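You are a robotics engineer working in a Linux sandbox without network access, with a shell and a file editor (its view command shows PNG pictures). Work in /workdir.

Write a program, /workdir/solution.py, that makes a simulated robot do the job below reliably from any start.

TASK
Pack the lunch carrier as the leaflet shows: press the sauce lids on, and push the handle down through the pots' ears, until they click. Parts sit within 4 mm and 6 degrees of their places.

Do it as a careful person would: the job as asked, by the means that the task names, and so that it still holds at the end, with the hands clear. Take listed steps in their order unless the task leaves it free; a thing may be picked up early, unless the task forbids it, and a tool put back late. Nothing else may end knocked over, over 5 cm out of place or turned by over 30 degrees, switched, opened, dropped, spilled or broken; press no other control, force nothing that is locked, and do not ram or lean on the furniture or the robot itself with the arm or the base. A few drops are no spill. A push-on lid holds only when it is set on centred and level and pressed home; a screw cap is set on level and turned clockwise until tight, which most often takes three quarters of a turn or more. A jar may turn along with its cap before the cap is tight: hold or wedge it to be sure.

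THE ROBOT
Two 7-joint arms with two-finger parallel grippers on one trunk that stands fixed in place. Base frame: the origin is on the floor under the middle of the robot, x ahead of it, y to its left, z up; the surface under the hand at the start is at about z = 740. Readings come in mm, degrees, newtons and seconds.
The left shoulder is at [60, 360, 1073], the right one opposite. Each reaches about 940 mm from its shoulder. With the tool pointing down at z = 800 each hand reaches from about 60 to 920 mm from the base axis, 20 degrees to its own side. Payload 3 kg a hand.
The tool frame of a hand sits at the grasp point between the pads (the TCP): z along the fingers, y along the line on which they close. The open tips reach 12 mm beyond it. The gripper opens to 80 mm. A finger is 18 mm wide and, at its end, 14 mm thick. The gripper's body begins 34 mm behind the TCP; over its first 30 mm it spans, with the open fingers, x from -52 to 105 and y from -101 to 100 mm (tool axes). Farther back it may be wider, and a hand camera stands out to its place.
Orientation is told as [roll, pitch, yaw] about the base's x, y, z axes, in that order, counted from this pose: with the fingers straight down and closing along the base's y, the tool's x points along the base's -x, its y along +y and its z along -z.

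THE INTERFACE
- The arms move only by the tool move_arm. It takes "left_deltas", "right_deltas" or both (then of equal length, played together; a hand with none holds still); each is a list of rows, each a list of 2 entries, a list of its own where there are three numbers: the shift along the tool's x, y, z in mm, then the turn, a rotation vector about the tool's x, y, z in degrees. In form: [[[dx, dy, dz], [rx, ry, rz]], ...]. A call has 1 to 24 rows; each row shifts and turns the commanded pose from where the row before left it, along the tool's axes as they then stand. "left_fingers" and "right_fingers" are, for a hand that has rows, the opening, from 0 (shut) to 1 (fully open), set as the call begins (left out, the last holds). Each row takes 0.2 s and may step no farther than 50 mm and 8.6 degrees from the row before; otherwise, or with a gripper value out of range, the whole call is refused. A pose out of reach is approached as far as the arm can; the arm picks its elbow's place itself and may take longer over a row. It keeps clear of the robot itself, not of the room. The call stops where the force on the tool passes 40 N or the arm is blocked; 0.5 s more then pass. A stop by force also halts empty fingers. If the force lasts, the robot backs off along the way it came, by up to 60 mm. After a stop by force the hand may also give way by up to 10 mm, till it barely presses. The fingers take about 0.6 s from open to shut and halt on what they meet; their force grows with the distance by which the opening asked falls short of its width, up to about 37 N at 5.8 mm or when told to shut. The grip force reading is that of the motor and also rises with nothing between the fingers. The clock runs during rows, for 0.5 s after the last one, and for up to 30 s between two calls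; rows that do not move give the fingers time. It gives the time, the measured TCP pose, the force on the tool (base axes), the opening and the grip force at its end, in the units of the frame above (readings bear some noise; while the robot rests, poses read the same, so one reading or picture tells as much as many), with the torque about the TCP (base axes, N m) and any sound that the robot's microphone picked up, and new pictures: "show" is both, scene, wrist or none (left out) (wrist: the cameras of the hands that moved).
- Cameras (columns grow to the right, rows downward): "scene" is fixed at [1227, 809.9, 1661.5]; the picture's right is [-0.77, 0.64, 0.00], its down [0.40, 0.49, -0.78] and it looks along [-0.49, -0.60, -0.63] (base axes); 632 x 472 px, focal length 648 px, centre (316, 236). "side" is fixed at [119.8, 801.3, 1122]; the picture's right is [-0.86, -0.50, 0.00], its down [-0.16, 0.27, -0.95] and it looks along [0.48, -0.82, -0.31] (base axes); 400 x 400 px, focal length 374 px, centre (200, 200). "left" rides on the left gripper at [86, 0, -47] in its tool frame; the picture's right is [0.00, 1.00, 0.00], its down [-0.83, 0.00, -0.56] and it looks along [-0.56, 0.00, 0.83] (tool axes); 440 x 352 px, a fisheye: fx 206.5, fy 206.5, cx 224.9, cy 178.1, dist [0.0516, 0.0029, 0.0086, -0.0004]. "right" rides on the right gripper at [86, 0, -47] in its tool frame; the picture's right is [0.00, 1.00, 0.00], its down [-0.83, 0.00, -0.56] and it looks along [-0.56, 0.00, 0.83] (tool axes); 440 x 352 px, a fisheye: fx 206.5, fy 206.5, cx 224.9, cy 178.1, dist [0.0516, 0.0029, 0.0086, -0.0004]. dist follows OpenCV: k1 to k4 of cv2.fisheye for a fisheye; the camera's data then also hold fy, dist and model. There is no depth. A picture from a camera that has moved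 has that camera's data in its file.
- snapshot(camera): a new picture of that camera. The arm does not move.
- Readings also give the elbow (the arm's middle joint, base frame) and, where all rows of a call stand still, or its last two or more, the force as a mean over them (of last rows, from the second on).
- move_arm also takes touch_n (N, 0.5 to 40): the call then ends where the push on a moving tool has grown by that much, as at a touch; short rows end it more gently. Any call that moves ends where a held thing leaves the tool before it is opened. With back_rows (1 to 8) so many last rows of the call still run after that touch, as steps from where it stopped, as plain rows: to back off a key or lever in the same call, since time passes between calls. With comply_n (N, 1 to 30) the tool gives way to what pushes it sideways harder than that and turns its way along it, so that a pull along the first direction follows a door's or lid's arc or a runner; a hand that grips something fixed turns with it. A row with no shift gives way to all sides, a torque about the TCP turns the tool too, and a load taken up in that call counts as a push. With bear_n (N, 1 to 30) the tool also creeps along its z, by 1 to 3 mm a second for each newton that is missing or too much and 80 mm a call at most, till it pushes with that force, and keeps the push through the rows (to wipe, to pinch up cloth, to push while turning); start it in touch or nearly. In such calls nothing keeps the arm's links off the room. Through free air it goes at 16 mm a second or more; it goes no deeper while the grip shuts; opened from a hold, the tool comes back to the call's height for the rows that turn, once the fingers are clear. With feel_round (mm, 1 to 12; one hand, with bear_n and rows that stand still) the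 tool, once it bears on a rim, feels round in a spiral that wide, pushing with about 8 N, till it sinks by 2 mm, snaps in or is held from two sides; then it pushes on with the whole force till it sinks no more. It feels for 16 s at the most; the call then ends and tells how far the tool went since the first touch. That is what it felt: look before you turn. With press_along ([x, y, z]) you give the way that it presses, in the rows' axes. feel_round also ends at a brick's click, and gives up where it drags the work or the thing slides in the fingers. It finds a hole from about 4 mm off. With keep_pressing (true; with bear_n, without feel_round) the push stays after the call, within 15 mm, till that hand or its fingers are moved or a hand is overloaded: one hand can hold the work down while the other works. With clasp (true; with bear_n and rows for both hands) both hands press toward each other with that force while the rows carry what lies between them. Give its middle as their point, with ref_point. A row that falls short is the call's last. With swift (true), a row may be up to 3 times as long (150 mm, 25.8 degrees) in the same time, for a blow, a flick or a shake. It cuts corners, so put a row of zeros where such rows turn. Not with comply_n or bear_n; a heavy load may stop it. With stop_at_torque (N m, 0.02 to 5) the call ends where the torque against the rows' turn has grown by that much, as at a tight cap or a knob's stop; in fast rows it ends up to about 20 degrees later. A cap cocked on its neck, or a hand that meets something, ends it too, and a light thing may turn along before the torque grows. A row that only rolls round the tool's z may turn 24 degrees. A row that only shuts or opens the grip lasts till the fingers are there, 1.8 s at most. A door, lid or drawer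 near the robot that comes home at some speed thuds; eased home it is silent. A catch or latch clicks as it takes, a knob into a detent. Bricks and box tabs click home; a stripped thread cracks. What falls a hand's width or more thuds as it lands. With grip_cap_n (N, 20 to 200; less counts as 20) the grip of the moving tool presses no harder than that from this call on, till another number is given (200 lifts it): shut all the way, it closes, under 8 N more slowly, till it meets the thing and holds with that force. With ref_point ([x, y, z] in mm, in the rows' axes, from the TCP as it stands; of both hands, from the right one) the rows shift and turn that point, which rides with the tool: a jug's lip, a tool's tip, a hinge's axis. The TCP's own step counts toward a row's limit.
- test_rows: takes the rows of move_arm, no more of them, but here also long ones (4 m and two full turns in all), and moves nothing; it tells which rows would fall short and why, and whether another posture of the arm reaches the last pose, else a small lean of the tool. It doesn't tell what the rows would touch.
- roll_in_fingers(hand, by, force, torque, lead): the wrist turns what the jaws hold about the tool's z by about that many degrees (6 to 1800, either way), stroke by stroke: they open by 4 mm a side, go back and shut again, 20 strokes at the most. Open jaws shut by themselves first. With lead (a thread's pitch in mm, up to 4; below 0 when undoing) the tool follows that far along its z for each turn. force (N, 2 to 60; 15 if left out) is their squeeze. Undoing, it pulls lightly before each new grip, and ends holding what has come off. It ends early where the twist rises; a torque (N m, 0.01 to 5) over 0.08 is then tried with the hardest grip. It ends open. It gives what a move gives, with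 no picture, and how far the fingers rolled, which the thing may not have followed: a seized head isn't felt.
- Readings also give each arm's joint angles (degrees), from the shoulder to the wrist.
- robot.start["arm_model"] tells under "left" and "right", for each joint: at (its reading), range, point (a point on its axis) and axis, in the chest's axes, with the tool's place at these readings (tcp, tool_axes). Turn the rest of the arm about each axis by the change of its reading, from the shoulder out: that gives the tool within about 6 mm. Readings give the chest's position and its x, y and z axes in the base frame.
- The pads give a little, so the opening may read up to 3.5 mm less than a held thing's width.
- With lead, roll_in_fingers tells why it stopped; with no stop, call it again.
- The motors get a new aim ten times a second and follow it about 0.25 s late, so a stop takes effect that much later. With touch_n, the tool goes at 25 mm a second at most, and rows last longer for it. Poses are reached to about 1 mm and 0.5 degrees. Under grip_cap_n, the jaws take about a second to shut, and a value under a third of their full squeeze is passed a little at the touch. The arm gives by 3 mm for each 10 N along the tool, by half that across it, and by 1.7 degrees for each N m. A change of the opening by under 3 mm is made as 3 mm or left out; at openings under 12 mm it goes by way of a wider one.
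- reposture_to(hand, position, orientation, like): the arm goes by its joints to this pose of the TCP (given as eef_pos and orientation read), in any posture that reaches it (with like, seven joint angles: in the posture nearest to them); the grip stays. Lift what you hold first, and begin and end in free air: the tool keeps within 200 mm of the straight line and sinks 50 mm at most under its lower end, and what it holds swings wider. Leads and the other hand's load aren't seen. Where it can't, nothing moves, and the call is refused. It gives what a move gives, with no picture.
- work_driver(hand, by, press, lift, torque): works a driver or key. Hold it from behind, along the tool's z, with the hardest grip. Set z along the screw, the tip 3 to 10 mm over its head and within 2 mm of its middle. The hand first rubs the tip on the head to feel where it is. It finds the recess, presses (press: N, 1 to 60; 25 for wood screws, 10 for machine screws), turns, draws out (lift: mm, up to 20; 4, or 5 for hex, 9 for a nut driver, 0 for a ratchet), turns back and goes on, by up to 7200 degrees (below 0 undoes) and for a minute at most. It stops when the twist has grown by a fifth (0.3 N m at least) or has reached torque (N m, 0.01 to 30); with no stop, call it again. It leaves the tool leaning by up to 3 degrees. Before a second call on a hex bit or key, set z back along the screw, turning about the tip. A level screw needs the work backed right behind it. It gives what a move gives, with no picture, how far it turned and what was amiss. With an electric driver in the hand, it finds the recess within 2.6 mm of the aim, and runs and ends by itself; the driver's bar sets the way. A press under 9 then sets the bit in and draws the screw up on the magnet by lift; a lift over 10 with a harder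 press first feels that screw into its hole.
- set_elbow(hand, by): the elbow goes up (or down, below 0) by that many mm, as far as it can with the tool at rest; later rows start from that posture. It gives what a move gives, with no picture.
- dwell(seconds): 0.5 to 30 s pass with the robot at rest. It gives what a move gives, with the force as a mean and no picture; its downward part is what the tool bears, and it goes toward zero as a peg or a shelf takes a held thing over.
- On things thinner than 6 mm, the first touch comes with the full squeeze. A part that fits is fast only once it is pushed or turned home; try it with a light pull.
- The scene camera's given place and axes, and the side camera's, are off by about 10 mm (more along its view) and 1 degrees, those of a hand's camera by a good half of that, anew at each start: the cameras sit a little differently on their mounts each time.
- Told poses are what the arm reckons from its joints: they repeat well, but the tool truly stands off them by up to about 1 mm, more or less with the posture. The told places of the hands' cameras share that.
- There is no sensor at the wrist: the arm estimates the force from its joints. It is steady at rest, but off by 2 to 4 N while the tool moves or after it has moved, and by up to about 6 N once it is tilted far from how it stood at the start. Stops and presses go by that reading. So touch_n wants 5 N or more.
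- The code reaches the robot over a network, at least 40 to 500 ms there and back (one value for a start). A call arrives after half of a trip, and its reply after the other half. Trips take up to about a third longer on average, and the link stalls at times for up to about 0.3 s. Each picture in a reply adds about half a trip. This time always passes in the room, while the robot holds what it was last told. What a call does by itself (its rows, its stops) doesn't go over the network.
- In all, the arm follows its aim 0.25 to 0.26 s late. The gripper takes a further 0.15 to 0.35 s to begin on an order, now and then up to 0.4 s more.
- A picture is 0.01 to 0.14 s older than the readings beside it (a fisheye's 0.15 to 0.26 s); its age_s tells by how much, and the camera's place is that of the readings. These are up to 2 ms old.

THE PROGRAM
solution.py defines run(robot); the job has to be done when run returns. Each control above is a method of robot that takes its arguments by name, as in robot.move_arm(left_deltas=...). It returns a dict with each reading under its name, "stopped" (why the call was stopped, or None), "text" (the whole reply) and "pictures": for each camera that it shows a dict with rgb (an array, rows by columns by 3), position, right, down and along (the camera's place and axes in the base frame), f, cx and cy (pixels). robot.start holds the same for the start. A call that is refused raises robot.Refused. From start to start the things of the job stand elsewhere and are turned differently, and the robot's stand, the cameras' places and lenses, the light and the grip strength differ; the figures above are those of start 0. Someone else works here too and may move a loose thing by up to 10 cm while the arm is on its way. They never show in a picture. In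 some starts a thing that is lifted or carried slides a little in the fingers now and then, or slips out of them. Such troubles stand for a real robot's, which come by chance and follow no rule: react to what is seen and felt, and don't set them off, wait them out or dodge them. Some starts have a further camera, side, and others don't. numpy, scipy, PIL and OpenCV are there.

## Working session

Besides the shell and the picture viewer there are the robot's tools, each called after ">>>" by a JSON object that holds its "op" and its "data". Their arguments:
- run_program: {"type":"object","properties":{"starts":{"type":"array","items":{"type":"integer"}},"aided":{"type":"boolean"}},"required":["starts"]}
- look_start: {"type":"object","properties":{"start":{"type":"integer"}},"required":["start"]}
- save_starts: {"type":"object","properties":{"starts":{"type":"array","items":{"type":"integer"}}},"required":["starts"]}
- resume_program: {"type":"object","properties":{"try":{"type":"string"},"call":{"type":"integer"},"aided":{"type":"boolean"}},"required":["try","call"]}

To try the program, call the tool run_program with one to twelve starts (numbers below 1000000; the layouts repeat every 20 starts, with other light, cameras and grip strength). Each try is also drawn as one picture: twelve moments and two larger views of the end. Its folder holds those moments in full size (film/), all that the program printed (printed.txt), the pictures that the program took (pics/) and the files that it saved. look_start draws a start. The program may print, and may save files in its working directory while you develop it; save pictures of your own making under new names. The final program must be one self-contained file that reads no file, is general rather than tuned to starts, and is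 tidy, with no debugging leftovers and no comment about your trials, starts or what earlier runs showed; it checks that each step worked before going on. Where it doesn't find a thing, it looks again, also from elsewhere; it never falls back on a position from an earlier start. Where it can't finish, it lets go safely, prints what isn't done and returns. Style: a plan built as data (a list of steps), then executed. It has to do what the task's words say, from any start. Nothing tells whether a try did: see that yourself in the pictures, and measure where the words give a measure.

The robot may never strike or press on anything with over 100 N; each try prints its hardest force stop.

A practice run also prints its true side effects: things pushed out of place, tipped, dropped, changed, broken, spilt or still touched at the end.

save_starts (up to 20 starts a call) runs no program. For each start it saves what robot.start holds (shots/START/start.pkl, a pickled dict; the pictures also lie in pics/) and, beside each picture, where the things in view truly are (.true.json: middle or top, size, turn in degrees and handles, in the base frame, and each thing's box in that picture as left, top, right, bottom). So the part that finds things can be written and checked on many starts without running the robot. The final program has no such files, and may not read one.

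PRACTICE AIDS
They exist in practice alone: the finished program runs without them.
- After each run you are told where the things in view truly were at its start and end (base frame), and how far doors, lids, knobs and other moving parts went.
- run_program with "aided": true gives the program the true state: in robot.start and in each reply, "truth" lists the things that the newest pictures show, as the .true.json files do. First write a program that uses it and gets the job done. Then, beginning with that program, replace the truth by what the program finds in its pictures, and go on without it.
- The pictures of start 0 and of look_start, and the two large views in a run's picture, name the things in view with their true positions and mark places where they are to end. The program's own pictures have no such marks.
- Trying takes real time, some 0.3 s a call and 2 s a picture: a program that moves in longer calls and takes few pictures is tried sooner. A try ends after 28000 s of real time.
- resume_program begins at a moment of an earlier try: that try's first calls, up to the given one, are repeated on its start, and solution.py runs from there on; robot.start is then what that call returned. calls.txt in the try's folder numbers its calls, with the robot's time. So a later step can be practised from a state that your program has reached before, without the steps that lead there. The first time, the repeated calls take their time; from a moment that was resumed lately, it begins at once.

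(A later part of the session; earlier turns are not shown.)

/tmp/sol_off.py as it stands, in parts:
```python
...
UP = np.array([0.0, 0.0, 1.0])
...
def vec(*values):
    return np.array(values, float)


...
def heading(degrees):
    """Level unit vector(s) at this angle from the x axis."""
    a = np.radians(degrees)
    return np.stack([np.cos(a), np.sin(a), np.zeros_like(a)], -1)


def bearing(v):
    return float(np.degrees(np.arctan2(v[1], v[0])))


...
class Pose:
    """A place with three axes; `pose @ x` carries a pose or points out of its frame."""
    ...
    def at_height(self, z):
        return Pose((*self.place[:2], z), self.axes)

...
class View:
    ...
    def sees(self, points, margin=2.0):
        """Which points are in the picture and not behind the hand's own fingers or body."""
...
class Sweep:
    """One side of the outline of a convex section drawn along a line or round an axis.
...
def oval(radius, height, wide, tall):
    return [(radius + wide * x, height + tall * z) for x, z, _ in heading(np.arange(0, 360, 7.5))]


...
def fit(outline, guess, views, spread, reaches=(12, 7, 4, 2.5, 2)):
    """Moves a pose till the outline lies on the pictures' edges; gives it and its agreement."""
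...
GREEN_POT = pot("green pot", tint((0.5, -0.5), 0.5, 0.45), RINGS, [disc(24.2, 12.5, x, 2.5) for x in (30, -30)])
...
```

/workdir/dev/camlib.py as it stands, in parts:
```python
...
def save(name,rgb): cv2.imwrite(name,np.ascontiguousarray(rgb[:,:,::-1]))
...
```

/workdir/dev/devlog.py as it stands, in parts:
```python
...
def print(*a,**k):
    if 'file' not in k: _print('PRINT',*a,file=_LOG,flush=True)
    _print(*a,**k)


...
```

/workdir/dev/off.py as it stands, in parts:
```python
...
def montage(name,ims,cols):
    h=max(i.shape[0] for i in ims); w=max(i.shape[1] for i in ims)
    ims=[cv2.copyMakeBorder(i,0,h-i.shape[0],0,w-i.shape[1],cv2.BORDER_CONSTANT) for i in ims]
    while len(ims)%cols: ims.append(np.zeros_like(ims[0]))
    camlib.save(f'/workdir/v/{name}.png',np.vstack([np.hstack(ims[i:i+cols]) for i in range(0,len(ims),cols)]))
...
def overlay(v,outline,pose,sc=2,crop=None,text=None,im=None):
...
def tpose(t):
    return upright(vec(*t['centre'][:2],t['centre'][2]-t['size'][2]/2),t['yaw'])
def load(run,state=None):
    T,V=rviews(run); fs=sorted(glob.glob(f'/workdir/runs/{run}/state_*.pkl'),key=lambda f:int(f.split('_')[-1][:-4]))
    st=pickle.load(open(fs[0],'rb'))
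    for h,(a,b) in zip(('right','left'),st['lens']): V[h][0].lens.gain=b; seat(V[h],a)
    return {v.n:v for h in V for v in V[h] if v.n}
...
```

```bash
cd /workdir/dev; cat > x_bl.py <<'E'
from off import *
def arc(section,side,feature,toward,span=70,count=30):
    radial,(radius,height)=heading(toward+np.linspace(-span,span,count)),vec(*section).T
    return Sweep(radial[:,None]*radius[:,None]+UP*height[:,None],np.cross(UP,radial),side,feature,radial)
rows=[]; ims=[]
RIM=oval(64.6,47.6,1.6,2.45)
for run in sorted(glob.glob('/workdir/runs/02[23]*')):
    run=run.split('/')[-1]; V=load(run)
    for n,v in sorted(V.items()):
        T={t['name'].split()[0]:t for t in v.truth or []}
        if v.tag.startswith('set') or not {'blue','green'}<=set(T) or abs(T['green']['centre'][2]-863)>1 or 'red' in T and T['red']['centre'][2]>850: continue
        b,g=tpose(T['blue']),tpose(T['green']); ray=v.camera.place-(b.place+48*UP); d=np.hypot(*ray[:2]); el=np.degrees(np.arctan2(ray[2],d))
        if not 130<d<330 or v.camera.place[2]<1000: continue
        if not v.sees(g@(66*heading(np.arange(0,360,20))+48*UP)).mean()>.9: continue
        gp,ga=fit(GREEN_POT.outline,g,[v],(8,8,0,0,0,0))
        guess=Pose(gp.place).at_height(748)
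        res=[]
        for sides in ((1,),(-1,),(1,-1)):
            o=[arc(RIM,s,darkness,bearing(ray)) for s in sides]
            if v.sees(guess@o[0].corners.mean(1)).mean()<.9: break
            bp,ba=fit(o,guess,[v],(5,5,0,0,0,0),(4,3,2))
            e=(bp.place-gp.place)-(b.place-g.place); r=heading(bearing(ray)); res+= [e@r,e@np.cross(UP,r),ba]
        else:
            rows.append([int(run[-3:]),d,el,ga,*res])
            if len(rows)%6==1: ims.append(overlay(v,GREEN_POT.outline,gp,4,520,f'{run[-3:]} d{d:.0f}',im=overlay(v,o,bp,4)))
R=np.array(rows); np.save('/tmp/bl.npy',R); print(len(R)); print(R[::3]); print(R[:,4:].mean(0),R[:,4:].std(0))
montage('a',ims[:6],3)
E
python3 x_bl.py
```

```text
15
[[313.   228.83  51.86   0.68   1.39   7.09   0.15   1.33   0.62   0.7    1.32   0.79   0.38]
 [402.   131.56  64.86   0.71  -0.99   2.99   0.4    0.44  -0.64   0.69   0.62  -0.58   0.55]
 [409.   241.33  49.48   0.76  -0.37  -0.34   0.23   1.34   0.76   0.95   1.1    0.73   0.56]
 [409.   231.05  46.34   0.88   0.44  -0.58   0.58   1.68   0.24   0.84   1.36   0.2    0.68]
 [417.   188.24  56.3    0.68  -0.2   -0.98   0.     1.91  -0.28   0.85   1.91  -0.27   0.42]]
[0.05 1.15 0.33 1.51 0.17 0.82 1.39 0.21 0.56] [1.1  2.34 0.2  0.66 0.74 0.1  0.61 0.73 0.14]
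```

View /workdir/v/a.png

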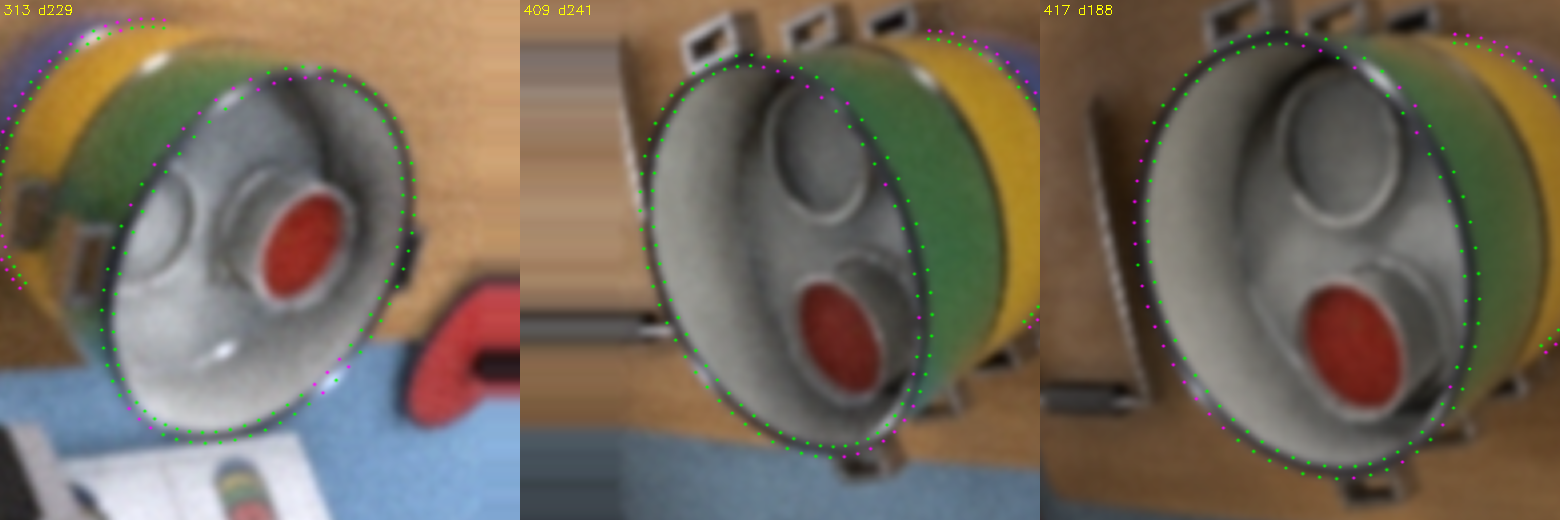

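```bash
cd /workdir/dev; ls; wc -l src/*; cat mk.sh; cat src/10_geometry* src/20_view*
```

```text
base.py
cal1.py
cal2.py
cal3.py
camlib.py
col2.py
colstat.py
devlog.py
ds.py
exp1.py
exp2.py
exp3.py
exp4.py
exp5.py
exp6.py
hd1.py
hd2.py
leaf.py
lg.sh
m.py
meas1.py
mk.sh
mock.py
mont.py
mounts.pkl
off.py
old
q.py
rec.py
rs.sh
seats.pkl
shp.py
shp2.py
shp3.py
src
src_015
src_017
src_022
src_023
t1.py
t10.py
t11.py
t12.py
t13.py
t14.py
t2.py
t3.py
t4.py
t5.py
t6.py
t7.py
t8.py
t9.py
t_board.py
t_cand.py
t_cup.py
t_err.py
t_hold.py
t_leaf.py
t_plan.py
t_route.py
t_scene.py
t_y.py
x_402.py
x_b.py
x_bl.py
x_c.py
x_dc.py
x_dr.py
x_end.py
x_facet.py
x_fs.py
x_fs2.py
x_h.py
x_hd.py
x_hold.py
x_hue.py
x_iv.py
x_st.py
yaw1.py
  126 src/10_geometry.py
  238 src/20_view.py
  186 src/30_things.py
  212 src/40_scene.py
  175 src/50_hand.py
  479 src/60_job.py
 1416 total
#!/bin/bash
# mk.sh [extra files]: build solution.py
cd /workdir/dev; cat src/*.py "$@" > /workdir/solution.py; python3 -m py_compile /workdir/solution.py
import copy
import itertools
from dataclasses import dataclass, replace

import cv2
import numpy as np
from scipy.ndimage import gaussian_filter1d
from scipy.optimize import linear_sum_assignment
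from scipy.spatial.transform import Rotation

# ---------------------------------------------------------------- geometry

UP = np.array([0.0, 0.0, 1.0])
FINGERS_DOWN = np.diag([-1.0, 1.0, -1.0])


def vec(*values):
    return np.array(values, float)


def length(v):
    return np.linalg.norm(v, axis=-1)


def unit(v):
    return v / np.maximum(length(v), 1e-9)[..., None]


def heading(degrees):
    """Level unit vector(s) at this angle from the x axis."""
    a = np.radians(degrees)
    return np.stack([np.cos(a), np.sin(a), np.zeros_like(a)], -1)


def bearing(v):
    return float(np.degrees(np.arctan2(v[1], v[0])))


def wrap(degrees, period=360.0):
    return (degrees + period / 2) % period - period / 2


def turn(rotation_vector):
    """Rotation matrix of a rotation vector given in degrees."""
    return Rotation.from_rotvec(np.array(rotation_vector, float), degrees=True).as_matrix()


def turn_of(matrix):
    return Rotation.from_matrix(matrix).as_rotvec(degrees=True)


def angle_between(a, b):
    return float(np.degrees(np.arccos(np.clip(unit(a) @ unit(b), -1, 1))))


def swing(a, b):
    """The least rotation that takes direction a to direction b."""
    return turn(unit(np.cross(a, b)) * angle_between(a, b))


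def attitude(yaw=0.0, pitch=0.0, roll=0.0):
    """Tool axes for an orientation as the robot tells it."""
    return Rotation.from_euler("xyz", [roll, pitch, yaw], degrees=True).as_matrix() @ FINGERS_DOWN


def apart(a, b):
    """Distance between two places as seen from above."""
    return float(np.hypot(a[0] - b[0], a[1] - b[1]))


class Pose:
    """A place with three axes; `pose @ x` carries a pose or points out of its frame."""

    def __init__(self, place=(0, 0, 0), axes=np.eye(3)):
        self.place, self.axes = np.array(place, float), axes

    def __matmul__(self, other):
        if isinstance(other, Pose):
            return Pose(self @ other.place, self.axes @ other.axes)
        return other @ self.axes.T + self.place

    @property
    def inverse(self):
        return Pose(-self.place @ self.axes, self.axes.T)

    @property
    def axis(self):
        return self.axes[:, 2]

    @property
    def tilt(self):
        return angle_between(self.axis, UP)

    @property
    def yaw(self):
        return bearing(self.axes[:, 0])

    def shifted(self, shift):
        return Pose(self.place + shift, self.axes)

    def at_height(self, z):
        return Pose((*self.place[:2], z), self.axes)

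    def turned(self, degrees):
        """Turned about its own axis."""
        return Pose(self.place, self.axes @ turn(UP * degrees))

    def nudged(self, change):
        """Shifted and turned in its own frame by six numbers."""
        return self @ Pose(change[:3], turn(change[3:6]))


def upright(place, yaw=0.0):
    return Pose(place, turn(UP * yaw))


def solve(misfits, start, spread, scale):
    """Robust least squares; each unknown is expected within its `spread` of zero."""
    x, loose = start.copy(), np.flatnonzero(spread)
    for _ in range(5):
        now = misfits(x)
        slopes = np.stack([(misfits(x + 0.01 * step) - now) / 0.01 for step in np.eye(len(x))[loose]], 1)
        weighted = slopes.T * 0.5 / (1 + (now / scale) ** 2)
        firmness = 1 / spread[loose] ** 2
        x[loose] -= np.linalg.solve(weighted @ slopes + np.diag(firmness), weighted @ now + firmness * x[loose])
    return x


# ---------------------------------------------------------------- pictures

class Lens:
    """What is known of one hand's camera: its true seat, its colour balance and the shift that makes it agree with the hand."""

    WOOD = vec(140, 104, 69)

    def __init__(self):
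        self.seat, self.shift = np.zeros(6), np.zeros(3)
        self.gain = np.ones(3, np.float32)

    def balance(self, views):
        rgb = np.concatenate([view.rgb[:240].reshape(-1, 3) for view in views]) + 1
        r, g, b = rgb.T
        wood = (g > 0.5 * r) & (g < 0.9 * r) & (b > 0.3 * g) & (b < 0.72 * g) & (r > 45)
        if wood.sum() > 2000:
            self.gain = (self.WOOD / np.median(rgb[wood], 0)).astype(np.float32)


class View:
    """One picture of a hand's fisheye camera, with the hand's pose at that moment."""

    def __init__(self, picture, hand_pose, gap, lens):
        self.hand_pose, self.gap, self.lens = hand_pose, gap, lens
        self.rgb = cv2.GaussianBlur(picture["rgb"].astype(np.float32), (0, 0), 0.7)
        u, _, vt = np.linalg.svd(np.stack([picture[key] for key in ("right", "down", "along")], 1))
        self.told = Pose(picture["position"], u @ vt)
        self.focal = vec(picture["f"], picture["fy"])
        self.centre = vec(picture["cx"], picture["cy"])
        self.bend = np.append(np.array(picture["dist"], float)[::-1], 1.0)
        self.covered = np.zeros(self.rgb.shape[:2], np.uint8)
        self.reseat()

    def reseat(self):
        self.camera = self.told.nudged(self.lens.seat).shifted(self.lens.shift)

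    def at(self, hand_pose):
        """The same view with the hand elsewhere; at Pose() places count in the tool's frame."""
        view = copy.copy(self)
        view.camera, view.hand_pose = hand_pose @ self.hand_pose.inverse @ self.camera, hand_pose
        return view

    def behind(self, blocks):
        """The same view, without the parts of the picture that these blocks cover."""
        view = copy.copy(self)
        view.covered = np.zeros_like(self.covered)
        for block in blocks:
            cv2.fillConvexPoly(view.covered, cv2.convexHull(self.project(block.points).astype(np.int32)), 1)
        view.covered = cv2.dilate(view.covered, np.ones((9, 9)))
        return view

    def project(self, points):
        q = (points - self.camera.place) @ self.camera.axes
        off = np.hypot(q[..., 0], q[..., 1])
        angle = np.arctan2(off, q[..., 2])
        bent = angle * np.polyval(self.bend, np.minimum(angle, 1.4) ** 2)
        return self.centre + self.focal * q[..., :2] * (bent / np.maximum(off, 1e-9))[..., None]

    def sees(self, points, margin=2.0):
        """Which points are in the picture and not behind the hand's own fingers or body."""
        uv = self.project(points)
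        seen = (uv > 2).all(-1) & (uv < vec(*self.rgb.shape[1::-1]) - 3).all(-1)
        column, row = np.moveaxis((uv * seen[..., None]).astype(int), -1, 0)
        seen &= (length(uv - self.centre) < 1.08 * self.focal[0]) & (self.covered[row, column] == 0)
        to_tool = self.hand_pose.inverse
        eye, q = to_tool @ self.camera.place, to_tool @ points
        for x in (21.0, 9.0, 0.0, -9.0):
            part = (eye[0] - x) / np.maximum(eye[0] - q[..., 0], 1e-6)
            y, z = (eye[k] + part * (q[..., k] - eye[k]) for k in (1, 2))
            out = np.abs(y) - self.gap / 2
            finger = (z < 12 + margin) & (out > -margin) & (out < 18 - 0.35 * z + margin)
            seen &= ~((z < margin - 32 if x > 10 else finger) & (part < 1))
        return seen

    def clarity(self, points):
        """About 1 for a place seen from straight above at 300 mm; less from afar or aslant."""
        ray = self.camera.place - points
        return 300 * ray[..., 2] ** 2 / length(ray) ** 3

    def pixels(self, uv):
        """White-balanced colours at these picture places."""
        flat = uv.reshape(-1, uv.shape[-2], 2).astype(np.float32)
        rgb = cv2.remap(self.rgb, flat, None, cv2.INTER_LINEAR, borderMode=cv2.BORDER_REPLICATE)
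        return rgb.reshape(uv.shape[:-1] + (3,)) * self.lens.gain + 1.0

    def colours(self, points):
        return self.pixels(self.project(points))


def darkness(rgb):
    return -0.5 * np.log(rgb.mean(-1) + 10)


def hue(rgb):
    """Two numbers that tell a colour whatever the light's strength."""
    logs = np.log(rgb + 3)
    return logs[..., 1:] - logs[..., :2]


def like(colour):
    return lambda rgb: -length(hue(rgb) - colour)


def redness(low, high, sign=1):
    return lambda rgb: sign * 2 * np.clip(-hue(rgb)[..., 0], low, high)


def yellowness(rgb):
    return 0.5 * np.log(np.maximum(rgb[..., 1] - rgb[..., 2], 0) + 15)


def greyness(rgb):
    return -2 * np.clip(length(hue(rgb)), 0.12, 0.4)


def tint(colour, *tolerance):
    """A test of colours that gives 1 for this hue and 0 for others."""
    return lambda rgb: np.exp(-length((hue(rgb) - colour) / vec(*tolerance)) ** 4)


def black(rgb):
    return np.clip((75 - rgb.max(-1)) / 20, 0, 1) * (length(hue(rgb)) < 0.25)


# ---------------------------------------------------------------- outlines

class Sweep:
    """One side of the outline of a convex section drawn along a line or round an axis.

    `feature` maps colours to a value that falls on leaving the section; with None any
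    change of colour counts as its edge.
    """

    def __init__(self, corners, along, side, feature, radial=None):
        self.corners, self.along, self.side = corners, along, side
        self.feature, self.radial = feature, radial

    def silhouette(self, eye):
        """The outline's points as seen from `eye`, and the way out of the section at each."""
        points = self.corners.mean(1)
        for _ in range(2):
            out = unit(np.cross(points - eye, self.along))
            if self.radial is not None:
                out *= np.sign((out * self.radial).sum(-1))[:, None]
            out *= self.side
            farthest = np.einsum("nkc,nc->nk", self.corners, out).argmax(1)
            points = self.corners[np.arange(len(out)), farthest]
        return points, out


def ring(section, side, feature, count=60):
    """Outer (1) or inner (-1) outline of a section of (radius, height) corners."""
    radial, (radius, height) = heading(np.arange(count) * 360.0 / count), vec(*section).T
    corners = radial[:, None] * radius[:, None] + UP * height[:, None]
    return Sweep(corners, np.cross(UP, radial), side, feature, radial)


def oval(radius, height, wide, tall):
    return [(radius + wide * x, height + tall * z) for x, z, _ in heading(np.arange(0, 360, 7.5))]


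def bar(start, end, corners, feature, count=24):
    """Both long outlines of a straight bar whose section has these corners."""
    spine = np.linspace(start, end, count)
    along = np.tile(unit(spine[-1] - spine[0]), (count, 1))
    return [Sweep(spine[:, None] + vec(*corners), along, side, feature) for side in (1, -1)]


class Edges:
    """The edges that one view shows within `reach` pixels of a sweep's outline."""

    def __init__(self, view, sweep, pose, reach):
        self.view, self.sweep = view, sweep
        self.points, out = sweep.silhouette(pose.inverse @ view.camera.place)
        uv = view.project(pose @ self.points)
        along = unit(view.project(pose @ (self.points + 0.3 * sweep.along)) - uv)
        self.normal = along[:, ::-1] * vec(1, -1)
        self.normal *= np.sign(((view.project(pose @ (self.points + 0.3 * out)) - uv) * self.normal).sum(-1))[:, None]
        steps = np.arange(-reach - 3, reach + 3.1, 0.5)
        line = uv[:, None] + steps[:, None] * self.normal[:, None]
        rgb = sum(view.pixels(line + k * along[:, None]) for k in (-1, 0, 1)) / 3
        change, steps, rows = rgb[:, :-4] - rgb[:, 4:], steps[2:-2], np.arange(len(uv))
        if sweep.feature:
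            fall = sweep.feature(rgb[:, :-4]) - sweep.feature(rgb[:, 4:])
        else:
            fall = 0.5 * length(change) / (rgb[:, 2:-2].mean(-1) + 30)
        best = 4 + (fall * (1 - 0.5 * (steps / (reach + 1)) ** 2))[:, 4:-4].argmax(1)
        near = best[:, None] + np.arange(-4, 5)
        slope = np.einsum("nkc,nc->nk", change[rows[:, None], near], change[rows, best])
        weight = np.maximum(slope - 0.6 * slope.max(1, keepdims=True), 1e-9)
        self.found = uv + ((weight * steps[near]).sum(1) / weight.sum(1))[:, None] * self.normal
        self.visible = view.sees(pose @ self.points)
        self.good = self.visible & (fall[rows, best] > 0.05)

    def misfit(self, pose):
        """Pixels by which the outline, at this pose, lies outside the edges found."""
        return ((self.view.project(pose @ self.points) - self.found) * self.normal).sum(-1)[self.good]


def agreement(edges, pose):
    """The share of the visible outline that lies on an edge."""
    hits = sum(np.exp(-(e.misfit(pose) / 1.5) ** 2).sum() for e in edges)
    return hits / max(sum(e.visible.sum() for e in edges), 20)


def fit(outline, guess, views, spread, reaches=(12, 7, 4, 2.5, 2)):
    """Moves a pose till the outline lies on the pictures' edges; gives it and its agreement."""
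    change = np.zeros(6)
    for reach in reaches:
        edges = [Edges(view, sweep, guess.nudged(change), reach) for view in views for sweep in outline]

        def misfits(x):
            pose = guess.nudged(x)
            return np.concatenate([e.misfit(pose) for e in edges])

        change = solve(misfits, change, vec(*spread), max(0.6, reach / 5))
    pose = guess.nudged(change)
    return pose, agreement(edges, pose)


def ridge(start, end, count):
    """Points along a thin bright edge, each with the direction across it."""
    points = np.linspace(start, end, count)
    return np.stack([points, np.tile(unit(np.cross(points[-1] - points[0], UP)), (count, 1))], 1)


def fit_yaw(ridges, pose, views, within):
    """Turns a pose about its axis till its ridges lie on bright lines."""
    yaws = np.arange(-within, within + 0.1, 0.25)
    across = np.stack([ridges[:, 0] + step * ridges[:, 1] for step in (-2.6, 0, 2.6)])
    points = pose @ np.einsum("yij,snj->syni", turn(UP * yaws[:, None]), across)
    contrast = np.zeros(len(yaws))
    for view in views:
        left, middle, right = darkness(view.colours(points))
        contrast += (np.clip((left + right) / 2 - middle, -0.1, 0.1) * view.sees(points[1])).mean(1)
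    return pose.turned(yaws[gaussian_filter1d(contrast, 3).argmax()])
```

```bash
cd /workdir/dev; cat src/30_things*
```

```text
# ---------------------------------------------------------------- the carrier's parts

TABLE, BOARD = 740.0, 748.0
SURE = 0.45     # the agreement from which a fitted outline is believed


@dataclass
class Block:
    """A solid under a flat top: a box with rounded corners or, with `wall`, only its wall."""

    top: Pose
    half: tuple = (0.0, 0.0)
    radius: float = 0.0
    wall: float = 0.0
    depth: float = np.inf

    @property
    def points(self):
        ways = heading(np.arange(7.5, 360, 15) if self.radius else np.arange(45, 360, 90))
        rim = np.sign(ways) * (*self.half, 0) + self.radius * ways
        return self.top @ np.concatenate([rim - depth * UP for depth in np.linspace(0, self.depth, 2 + int(self.depth // 40))])

    def beside(self, points):
        out = np.abs((self.top.inverse @ points)[..., :2]) - self.half
        return length(np.maximum(out, 0)) + np.minimum(out.max(-1), 0) - self.radius

    def distance(self, points):
        beside, above = self.beside(points), (points - self.top.place) @ self.top.axis
        if self.wall:
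            beside = np.abs(beside) - self.wall / 2
        return np.maximum(beside, np.maximum(above, -self.depth - above))


def disc(radius, height, x=0.0, wall=0.0):
    return Block(Pose((x, 0, height)), radius=radius, wall=wall, depth=height)


def box(x, half_x, half_y, height, depth=None):
    return Block(Pose((x, 0, height)), (half_x, half_y), depth=depth or height)


def pinches(height, leans, offset):
    """Leaning tool poses across a round thing, off its middle, that keep clear of a pot's wall."""
    return [Pose((offset * way, 0, height), attitude(0, lean * way)) for lean in leans for way in (1, -1)]


@dataclass
class Patch:
    """An area of one colour by which something is spotted from above."""

    test: object
    height: float = 0.0
    radius: float = 0.0
    half: tuple = (0.0, 0.0)
    yaws: tuple = (0,)


@dataclass(eq=False)
class Kind:
    """How one kind of part looks and is held. Lengths are in its own frame, z up from its underside."""

    name: str
    count: int
    radius: float           # of a circle round all of it
    foot: float             # radius of the face it stands on
    patch: Patch
    outline: list
    blocks: list
    grips: list             # tool poses that hold it
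    width: float            # what the fingers read when they hold it
    margin: float = 11.0    # how much wider they open to take it
    squeeze: float = 20.0
    drop: float = 0.0       # how far over its place it is let go, where the fingers can't go deeper
    play: tuple = (4, 4, 4, 6, 6, 0)    # how far its pose may be off from where it is expected
    near: float = 2.5       # how near to its place it is brought
    slack: float = 3.0      # how far it may stay short of its place as it is lowered
    sure: float = SURE      # the agreement from which it is believed where it wasn't expected
    askew: float = np.inf   # the tilt from which it is laid flat and gripped anew before it is set on
    crown: tuple = ()       # further outlines, which show only away from the board
    round: bool = True      # if not, only a half turn leaves it looking the same
    ridges: np.ndarray = None
    wall: object = None     # colour test of its outer wall

    def turnings(self, pose):
        return [pose.turned(degrees) for degrees in range(0, 360, 15 if self.round else 180)]

    def aligned(self, pose, other):
        """`pose`, turned as near to `other` as leaves the part looking the same."""
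        yaw = (pose.inverse @ other).yaw
        return pose.turned(yaw if self.round else yaw - wrap(yaw, 180))

    def blocks_at(self, pose):
        return [replace(block, top=pose @ block.top) for block in self.blocks]


WOOD = tint((-0.27, -0.35), 0.13, 0.22)
GREY = tint((0.0, 0.0), 0.12, 0.14)
TABLE_TOP = tint((0.19, 0.15), 0.1, 0.12)
BOARD_PATCH = Patch(lambda rgb: WOOD(rgb) - TABLE_TOP(rgb), half=(160, 430), yaws=range(-6, 7))
LEAFLET_PATCH = Patch(lambda rgb: GREY(rgb) - TABLE_TOP(rgb), half=(25, 220), yaws=range(-24, 25, 2))

POTATO = Kind(
    "potato", 4, radius=19.5, foot=0, patch=Patch(tint((-0.42, 0.16), 0.22, 0.25), 20, 17),
    outline=[ring(oval(0, 16.2, 19.2, 17.5), 1, like((-0.42, 0.16)), 36)],
    blocks=[disc(19.5, 33)], grips=pinches(24.5, (7, 14, 25), 5), width=37.3, drop=10,
    play=(4, 4, 4, 0, 0, 0), sure=0.6)

CORN = Kind(
    "corn slice", 4, radius=19, foot=18, patch=Patch(tint((-0.11, -0.31), 0.1, 0.2), 20, 17),
    outline=[ring([(18.55, 3), (18.55, 24)], 1, None, 36)], crown=[ring([(18.55, 24.5)], 1, yellowness, 36)],
    blocks=[disc(19, 26)], grips=pinches(27, (7, 14, 25), 5), width=35.6, drop=7.5, sure=0.55)

CUP = Kind(
    "sauce cup", 2, radius=23, foot=19, patch=Patch(tint((-1.1, -0.2), 0.42, 0.4), 20, 19),
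    outline=[ring([(19.9, 1), (23.1, 28.6)], 1, None, 36),
             ring([(21, 23.7), (21.4, 28.4)], -1, redness(0.2, 0.7, -1), 36)],
    blocks=[disc(23, 28)], grips=pinches(30, (5, 10, 20), 4.5), width=44.8)

SAUCE_LID = Kind(
    "sauce lid", 2, radius=25.5, foot=25, patch=Patch(tint((-0.68, -0.75), 0.24, 0.72), 8, 24),
    outline=[ring([(25.5, 0.7), (25.5, 9.2)], 1, redness(0.2, 0.52), 36)],
    blocks=[disc(25.5, 9)], grips=[Pose(12.8 * UP, attitude())], width=49.4, drop=2.5, near=3, sure=0.55, askew=3)

EARS = np.concatenate(
    [ridge((x * 77.5, -9, 46), (x * 77.5, 9, 46), 10) for x in (1, -1)]
    + [ridge((x * 69, y, 46), (x * 76, y, 46), 5) for x in (1, -1) for y in (11.2, -11.2)])
DIVIDERS = np.concatenate([ridge(10 * way + 22 * UP, 56 * way + 22 * UP, 10) for way in heading(vec(0, 90, 180, 270))])
RINGS = np.array([(24.2 * way + vec(x, 0, 12.5), way) for x in (30, -30) for way in heading(np.arange(0, 360, 18))])
STOREY = 45.0

RED_LID = Kind(
    "red lid", 1, radius=66, foot=62, patch=Patch(tint((-1.05, -0.05), 0.4, 0.25), 8, 60),
    outline=[ring([(61, 10.2)], 1, redness(0.2, 0.8)),
             ring([(11.4, 11.3), (11.7, 31)], 1, redness(0.2, 0.8, -1), 24)],
    blocks=[disc(66, 11), disc(12.5, 31)], grips=[Pose(26 * UP, attitude())], width=23.8, squeeze=200, near=1.8)


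def pot(name, wall, ridges, fittings):
    """A pot, ears along its x. It is held by the middle of one of its wall's 16 flats, which squares it."""
    return Kind(
        name, 1, radius=80, foot=58, patch=Patch(GREY, 44, 62),
        outline=[ring(oval(64.6, 47.6, 1.6, 2.45), side, darkness) for side in (1, -1)],
        blocks=[disc(64.3, 50, wall=3.6), disc(64, 4.5), box(72, 7, 12.5, 46), box(-72, 7, 12.5, 46), *fittings],
        grips=[Pose(64 * heading(at) + 42 * UP, attitude(at + way))
               for at in np.arange(33.75, 150, 22.5) for way in (90, -90)],
        width=2.2, margin=20, squeeze=200, play=(4, 4, 3, 3, 3, 0), near=1.6, round=False,
        ridges=np.concatenate([EARS, ridges]), wall=wall)


QUARTERED = [box(0, 63, 1.5, 22), box(0, 1.5, 63, 22)]
BLUE_POT = pot("blue pot", tint((0.25, 0.5), 0.35, 0.35), DIVIDERS, QUARTERED)
YELLOW_POT = pot("yellow pot", tint((-0.3, -1.3), 0.25, 0.6), DIVIDERS, QUARTERED)
GREEN_POT = pot("green pot", tint((0.5, -0.5), 0.5, 0.45), RINGS, [disc(24.2, 12.5, x, 2.5) for x in (30, -30)])

# The handle's frame sits in the middle of its bar, x along the bar, the legs reaching down its z.
LYING = np.array([[0.0, 0.0, 1.0], [1.0, 0.0, 0.0], [0.0, 1.0, 0.0]])
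LEG = [(x, y, 0) for x in (-1.5, 1.5) for y in (-7.8, 7.8)]
HANDLE = Kind(
    "handle", 1, radius=80, foot=0, patch=Patch(black, 8, half=(7, 39), yaws=range(0, 180, 10)),
    outline=[*bar((72.5, 0, -8), (72.5, 0, -155), LEG, greyness), *bar((-72.5, 0, -8), (-72.5, 0, -155), LEG, greyness),
             *bar((-36, 0, 0), (36, 0, 0), [(0, y, z) for y in (-6.6, 6.6) for z in (-7.6, 7.6)], darkness, 14)],
    blocks=[box(0, 74, 8, 2, 4), box(0, 40, 8, 8, 16), box(72.5, 1.5, 8, 2, 175), box(-72.5, 1.5, 8, 2, 175)],
    grips=[Pose((x, 8.5, -22), LYING.T @ attitude(0, 35)) for x in (72.5, -72.5)],
    width=2.4, margin=19, squeeze=200, play=(3, 4, 4, 4, 1.5, 1.5), slack=12, round=False)

POTS = (BLUE_POT, YELLOW_POT, GREEN_POT)
KINDS = (*POTS, RED_LID, HANDLE, POTATO, CORN, CUP, SAUCE_LID)


@dataclass(eq=False)
class Thing:
    kind: Kind
    pose: Pose
    packed: bool = False    # it is in or on the carrier
    done: bool = False      # and was found to be in its place

    @property
    def blocks(self):
        return self.kind.blocks_at(self.pose)

    @property
    def opening(self):
        """In a pot there is less room for the fingers."""
        return self.kind.width + self.kind.margin - 5 * self.packed
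```

```bash
cd /workdir/dev; cat src/40_scene*
```

```text
# ---------------------------------------------------------------- finding things

class Chart:
    """Several views, laid over each other on level planes round a place."""

    CELL = 3.0

    def __init__(self, views, middle=(660, -150), half=(300, 720)):
        x, y = (np.arange(m - h, m + h, self.CELL) for m, h in zip(middle, half))
        self.grid = np.stack([*np.meshgrid(x, y, indexing="ij"), np.zeros((len(x), len(y)))], -1)
        self.views, self.planes = views, {}

    def share(self, test, z):
        """How well each cell at height z passes a colour test; clear views count most."""
        if z not in self.planes:
            points = self.grid + z * UP
            weights = [view.sees(points) * view.clarity(points) ** 4 for view in self.views]
            self.planes[z] = [view.colours(points) for view in self.views], weights / (sum(weights) + 1e-4)
        return sum(test(rgb) * weight for rgb, weight in zip(*self.planes[z])).astype(np.float32)

    def spots(self, patch, floor=BOARD, hidden=()):
        """Level poses at which the chart shows a patch, the likeliest first; none under `hidden`."""
        share, reach = self.share(patch.test, floor + patch.height), patch.radius + length(vec(*patch.half))
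        steps = np.arange(-((reach + 24) // self.CELL), (reach + 24) // self.CELL + 1) * self.CELL
        cells, scores = np.stack(np.broadcast_arrays(steps[:, None], steps, 0.0), -1), []
        for yaw in patch.yaws:
            out = Block(upright((0, 0, 0), yaw), patch.half, patch.radius).beside(cells)
            inside, around = (out > -24) & (out < 0), (out > patch.radius / 6) & (out < 21)
            scores.append(cv2.filter2D(share, -1, inside / inside.sum() - around / around.sum(),
                                       borderType=cv2.BORDER_CONSTANT))
        scores = np.array(scores)
        for block in hidden:
            scores[:, block.distance(self.grid + (floor + 2) * UP) < 0] = 0
        while scores.max() > 0.28:
            k, i, j = np.unravel_index(scores.argmax(), scores.shape)
            scores[:, length(self.grid - self.grid[i, j]) < 1.7 * reach] = 0
            yield upright(self.grid[i, j] + floor * UP, patch.yaws[k])


def clearest(views, place):
    """Those views that show a place best."""
    clear = {view: view.clarity(place) * (1 if view.sees(place, margin=6) else 0.1) for view in views}
    return [view for view in sorted(clear, key=clear.get)[-4:] if clear[view] >= 0.55 * max(clear.values())]


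def in_view(kind, pose, views):
    """The share of a part that at least one of the views shows."""
    points = pose @ np.concatenate([sweep.corners.mean(1) for sweep in kind.outline])
    return np.any([view.sees(points) for view in views], 0).mean()


def measure(kind, guess, views, spread, yaw_within=5):
    """Fits a part to the views; gives its pose and their agreement with it."""
    pose, agreed = fit(kind.outline, guess, views, spread)
    if yaw_within and kind.ridges is not None:
        pose = fit_yaw(kind.ridges, pose, views, yaw_within)
    return pose, agreed


def wall_share(kind, place, views):
    """How much of a pot's outer wall, where the views face it, has the colour of this kind."""
    outward = heading(np.arange(0, 360, 6))
    points, seen = place + 65 * outward + 22 * UP, [np.zeros(5)]
    for view in views:
        faced = view.sees(points) & ((unit(view.camera.place - points) * outward).sum(-1) > 0.3)
        seen.append(kind.wall(view.colours(points))[faced])
    return np.concatenate(seen).mean()


def rough_pots(views):
    """Where the pots stand, roughly, by a camera whose seat is not yet known."""
    fits = [fit(BLUE_POT.outline, spot, clearest(views, spot.place), (15, 15, 25, 0, 0, 0), (16, 10, 6, 4))
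            for spot in itertools.islice(Chart(views).spots(BLUE_POT.patch), 8)]
    return [pose.at_height(BOARD) for pose, agreed in sorted(fits, key=lambda f: -f[1])[:len(POTS)] if agreed > 0.3]


def calibrate(lens, views):
    """Finds how a camera truly sits on its hand, from the pots' rims seen from many sides."""
    pots = rough_pots(views)
    change = np.zeros(6 + 2 * len(pots))

    def apply(x):
        lens.seat = x[:6]
        for view in views:
            view.reseat()
        return [pose.shifted((*shift, 0)) for pose, shift in zip(pots, x[6:].reshape(-1, 2))]

    def misfits(x):
        return np.concatenate([e.misfit(pose) for group, pose in zip(edges, apply(x)) for e in group])

    if not pots:
        return False
    for reach in (16, 10, 6, 4, 3, 2):
        edges = [[Edges(view, sweep, pose, reach) for view in views for sweep in BLUE_POT.outline]
                 for pose in apply(change)]
        change = solve(misfits, change, np.repeat((10, 1, 20), (3, 3, len(change) - 6)), max(0.5, reach / 5))
    return max(agreement(group, pose) for group, pose in zip(edges, apply(change))) > SURE


class Scene:
    """What is known of the work place: the board, the leaflet and every part seen so far."""

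    def __init__(self, board, leaflet_foot):
        self.board = Block(board, BOARD_PATCH.half)
        self.leaflet = Block(leaflet_foot @ Pose((-25, 0, 0), turn((0, -55, 0))) @ Pose((150, 0, 0)), (160, 230))
        self.things = []

    def all(self, kind):
        return [thing for thing in self.things if thing.kind is kind]

    @property
    def top(self):
        """The pot or lid that is uppermost on the carrier."""
        return max((t for t in self.things if t.packed and t.kind in (*POTS, RED_LID)), key=lambda t: t.pose.place[2])

    def blocks(self, but=None):
        """All that a hand must keep off; fingertips may come close to the board and the table."""
        ground = [replace(self.board, top=self.board.top.shifted(-3 * UP)), Block(Pose((0, 0, TABLE - 3)), (3e3, 3e3))]
        return [*ground, self.leaflet, *(block for thing in self.things if thing is not but for block in thing.blocks)]

    def rests(self, kind, spot):
        """The ways in which a part may lie at a spot, each with how far its pose may be off."""
        if kind is HANDLE:
            return [(spot.at_height(BOARD + 8).turned(side) @ Pose(axes=LYING), (10, 0, 10, 0, 5, 0)) for side in (0, 180)]
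        out, steps = self.board.beside(spot.place), 4 * np.eye(3)
        rests = [(spot.at_height(z), (8, 8, 0.5, 0.3, 0.3, 0))
                 for z, possible in ((BOARD, out < 8), (TABLE, out > kind.foot - 8)) if possible]
        if kind.foot and -20 < out < kind.foot + 8:
            outward = unit(self.board.beside(spot.place + steps) - self.board.beside(spot.place - steps))
            tilt = np.arctan2(BOARD - TABLE, kind.foot + max(out - 0.3 * kind.patch.height, -3))
            place = spot.at_height(TABLE).place + np.sin(tilt) * (kind.foot * UP - kind.patch.height * outward)
            rests.append((Pose(place, turn(np.cross(UP, outward) * np.degrees(tilt))), (8, 8, 2, 6, 6, 0)))
        return rests

    def examine(self, kind, spot, views):
        """The best fit of a part that lies at a spot on the board or the table; a level one is favoured."""
        fits = [measure(kind, guess, views, spread, 90 if kind.wall else 0) for guess, spread in self.rests(kind, spot)]
        return max(fits, key=lambda f: f[1] - 0.04 * (abs(wrap(f[0].tilt, 90)) > 0.5))

    def sightings(self, kind, chart, clarity):
        """The poses of the loose parts of a kind that a chart shows with some clarity, the surest first."""
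        covers = [thing for thing in self.things if thing.kind in (*POTS, RED_LID) and (thing.packed or not kind.wall)]
        hidden = [self.leaflet] + [Block(thing.pose.shifted(50 * UP), radius=66) for thing in covers if thing.kind is not kind]
        fits = [self.examine(kind, spot, clearest(chart.views, spot.place))
                for spot in itertools.islice(chart.spots(kind.patch, hidden=hidden), kind.count + 3)
                if not kind.wall or wall_share(kind, spot.place, chart.views) > 0.15
                or any(apart(spot.place, thing.pose.place) < 15 for thing in self.all(kind))]
        poses = []
        for pose, agreed in sorted(fits, key=lambda f: -f[1]):
            new = all(apart(pose.place, other.place) > kind.radius for other in poses)
            clear = max(view.clarity(pose.place) for view in chart.views) > clarity
            if new and clear and agreed > kind.sure and in_view(kind, pose, chart.views) > 0.5:
                poses.append(pose)
        return poses

    def notice(self, chart, clarity=0.2):
        """Brings the loose parts up to date from a chart; gives those that it shows."""
        seen = []
        for kind in KINDS:
            loose = [thing for thing in self.all(kind) if not thing.packed]
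            unknown = kind.count - len(self.all(kind))
            poses = self.sightings(kind, chart, clarity)[:len(loose) + unknown] if loose or unknown else []
            loose += [Thing(kind, Pose()) for _ in range(len(poses) - len(loose))]
            gaps = np.array([[apart(pose.place, thing.pose.place) ** 0.5 for thing in loose] for pose in poses])
            for i, j in zip(*linear_sum_assignment(gaps.reshape(len(poses), len(loose)))):
                loose[j].pose = poses[i]
                seen.append(loose[j])
            self.things += [thing for thing in seen if thing not in self.things]
        return seen

    def strays(self, kind, views):
        """The small parts that lie in the top pot without having been found in their places."""
        pot = self.top.pose
        done = [Block(thing.pose.shifted(50 * UP), radius=kind.radius) for thing in self.all(kind) if thing.done]
        for spot in Chart(views, pot.place, (90, 90)).spots(kind.patch, pot.place[2] + 15, done):
            fits = [fit(kind.outline + list(kind.crown), spot.at_height(pot.place[2] + z), views, kind.play)
                    for z in (4.5, 14, 23, 32)]
            pose, agreed = max(fits, key=lambda f: f[1])
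            if agreed > SURE and apart(pose.place, pot.place) < 55:
                yield Thing(kind, pose, packed=True)

    def shift_carrier(self, change):
        for thing in self.things:
            if thing.packed:
                thing.pose = change @ thing.pose

    def follow_carrier(self, views, turning=True):
        """Measures the carrier by its top, looking round if it has moved; tells if it was found."""
        top, floor = self.top, self.top.pose.place[2]
        others = [Block(t.pose.shifted(200 * UP), radius=50) for t in self.things if t.kind.wall and not t.packed]
        spots = Chart(views, top.pose.place, (160, 160)).spots(top.kind.patch, floor, others)
        for guess in itertools.chain([top.pose], itertools.islice(spots, 3)):
            pose, agreed = fit(top.kind.outline, guess, clearest(views, guess.place), (8, 8, 0, 0, 0, 0))
            if agreed > SURE:
                within = turning * (4 if apart(pose.place, top.pose.place) < 3 else 90)
                self.shift_carrier(Pose(pose.at_height(floor).place - top.pose.place))
                pot = top if top.kind.wall else self.all(GREEN_POT)[0]
                level = upright(pot.pose.place, pot.pose.yaw)
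                self.shift_carrier(fit_yaw(pot.kind.ridges if pot is top else EARS, level, views, within) @ level.inverse)
                return True
        return False

    def free_places(self, thing):
        """Poses on the board at which a part can be set down, with room all round."""
        if thing.kind is HANDLE:
            return [thing.pose]
        half_x, half_y = vec(*self.board.half) - thing.kind.foot - 15
        places = self.board.top @ vec(*itertools.product(np.arange(-half_x, half_x, 25), np.arange(-half_y, half_y, 25), [0]))
        room = np.min([block.distance(places + 4 * UP) for block in self.blocks(thing)[2:]], 0) - thing.kind.radius
        return [Pose(place) for place in places[room > min(45, room.max() - 10)]]
```

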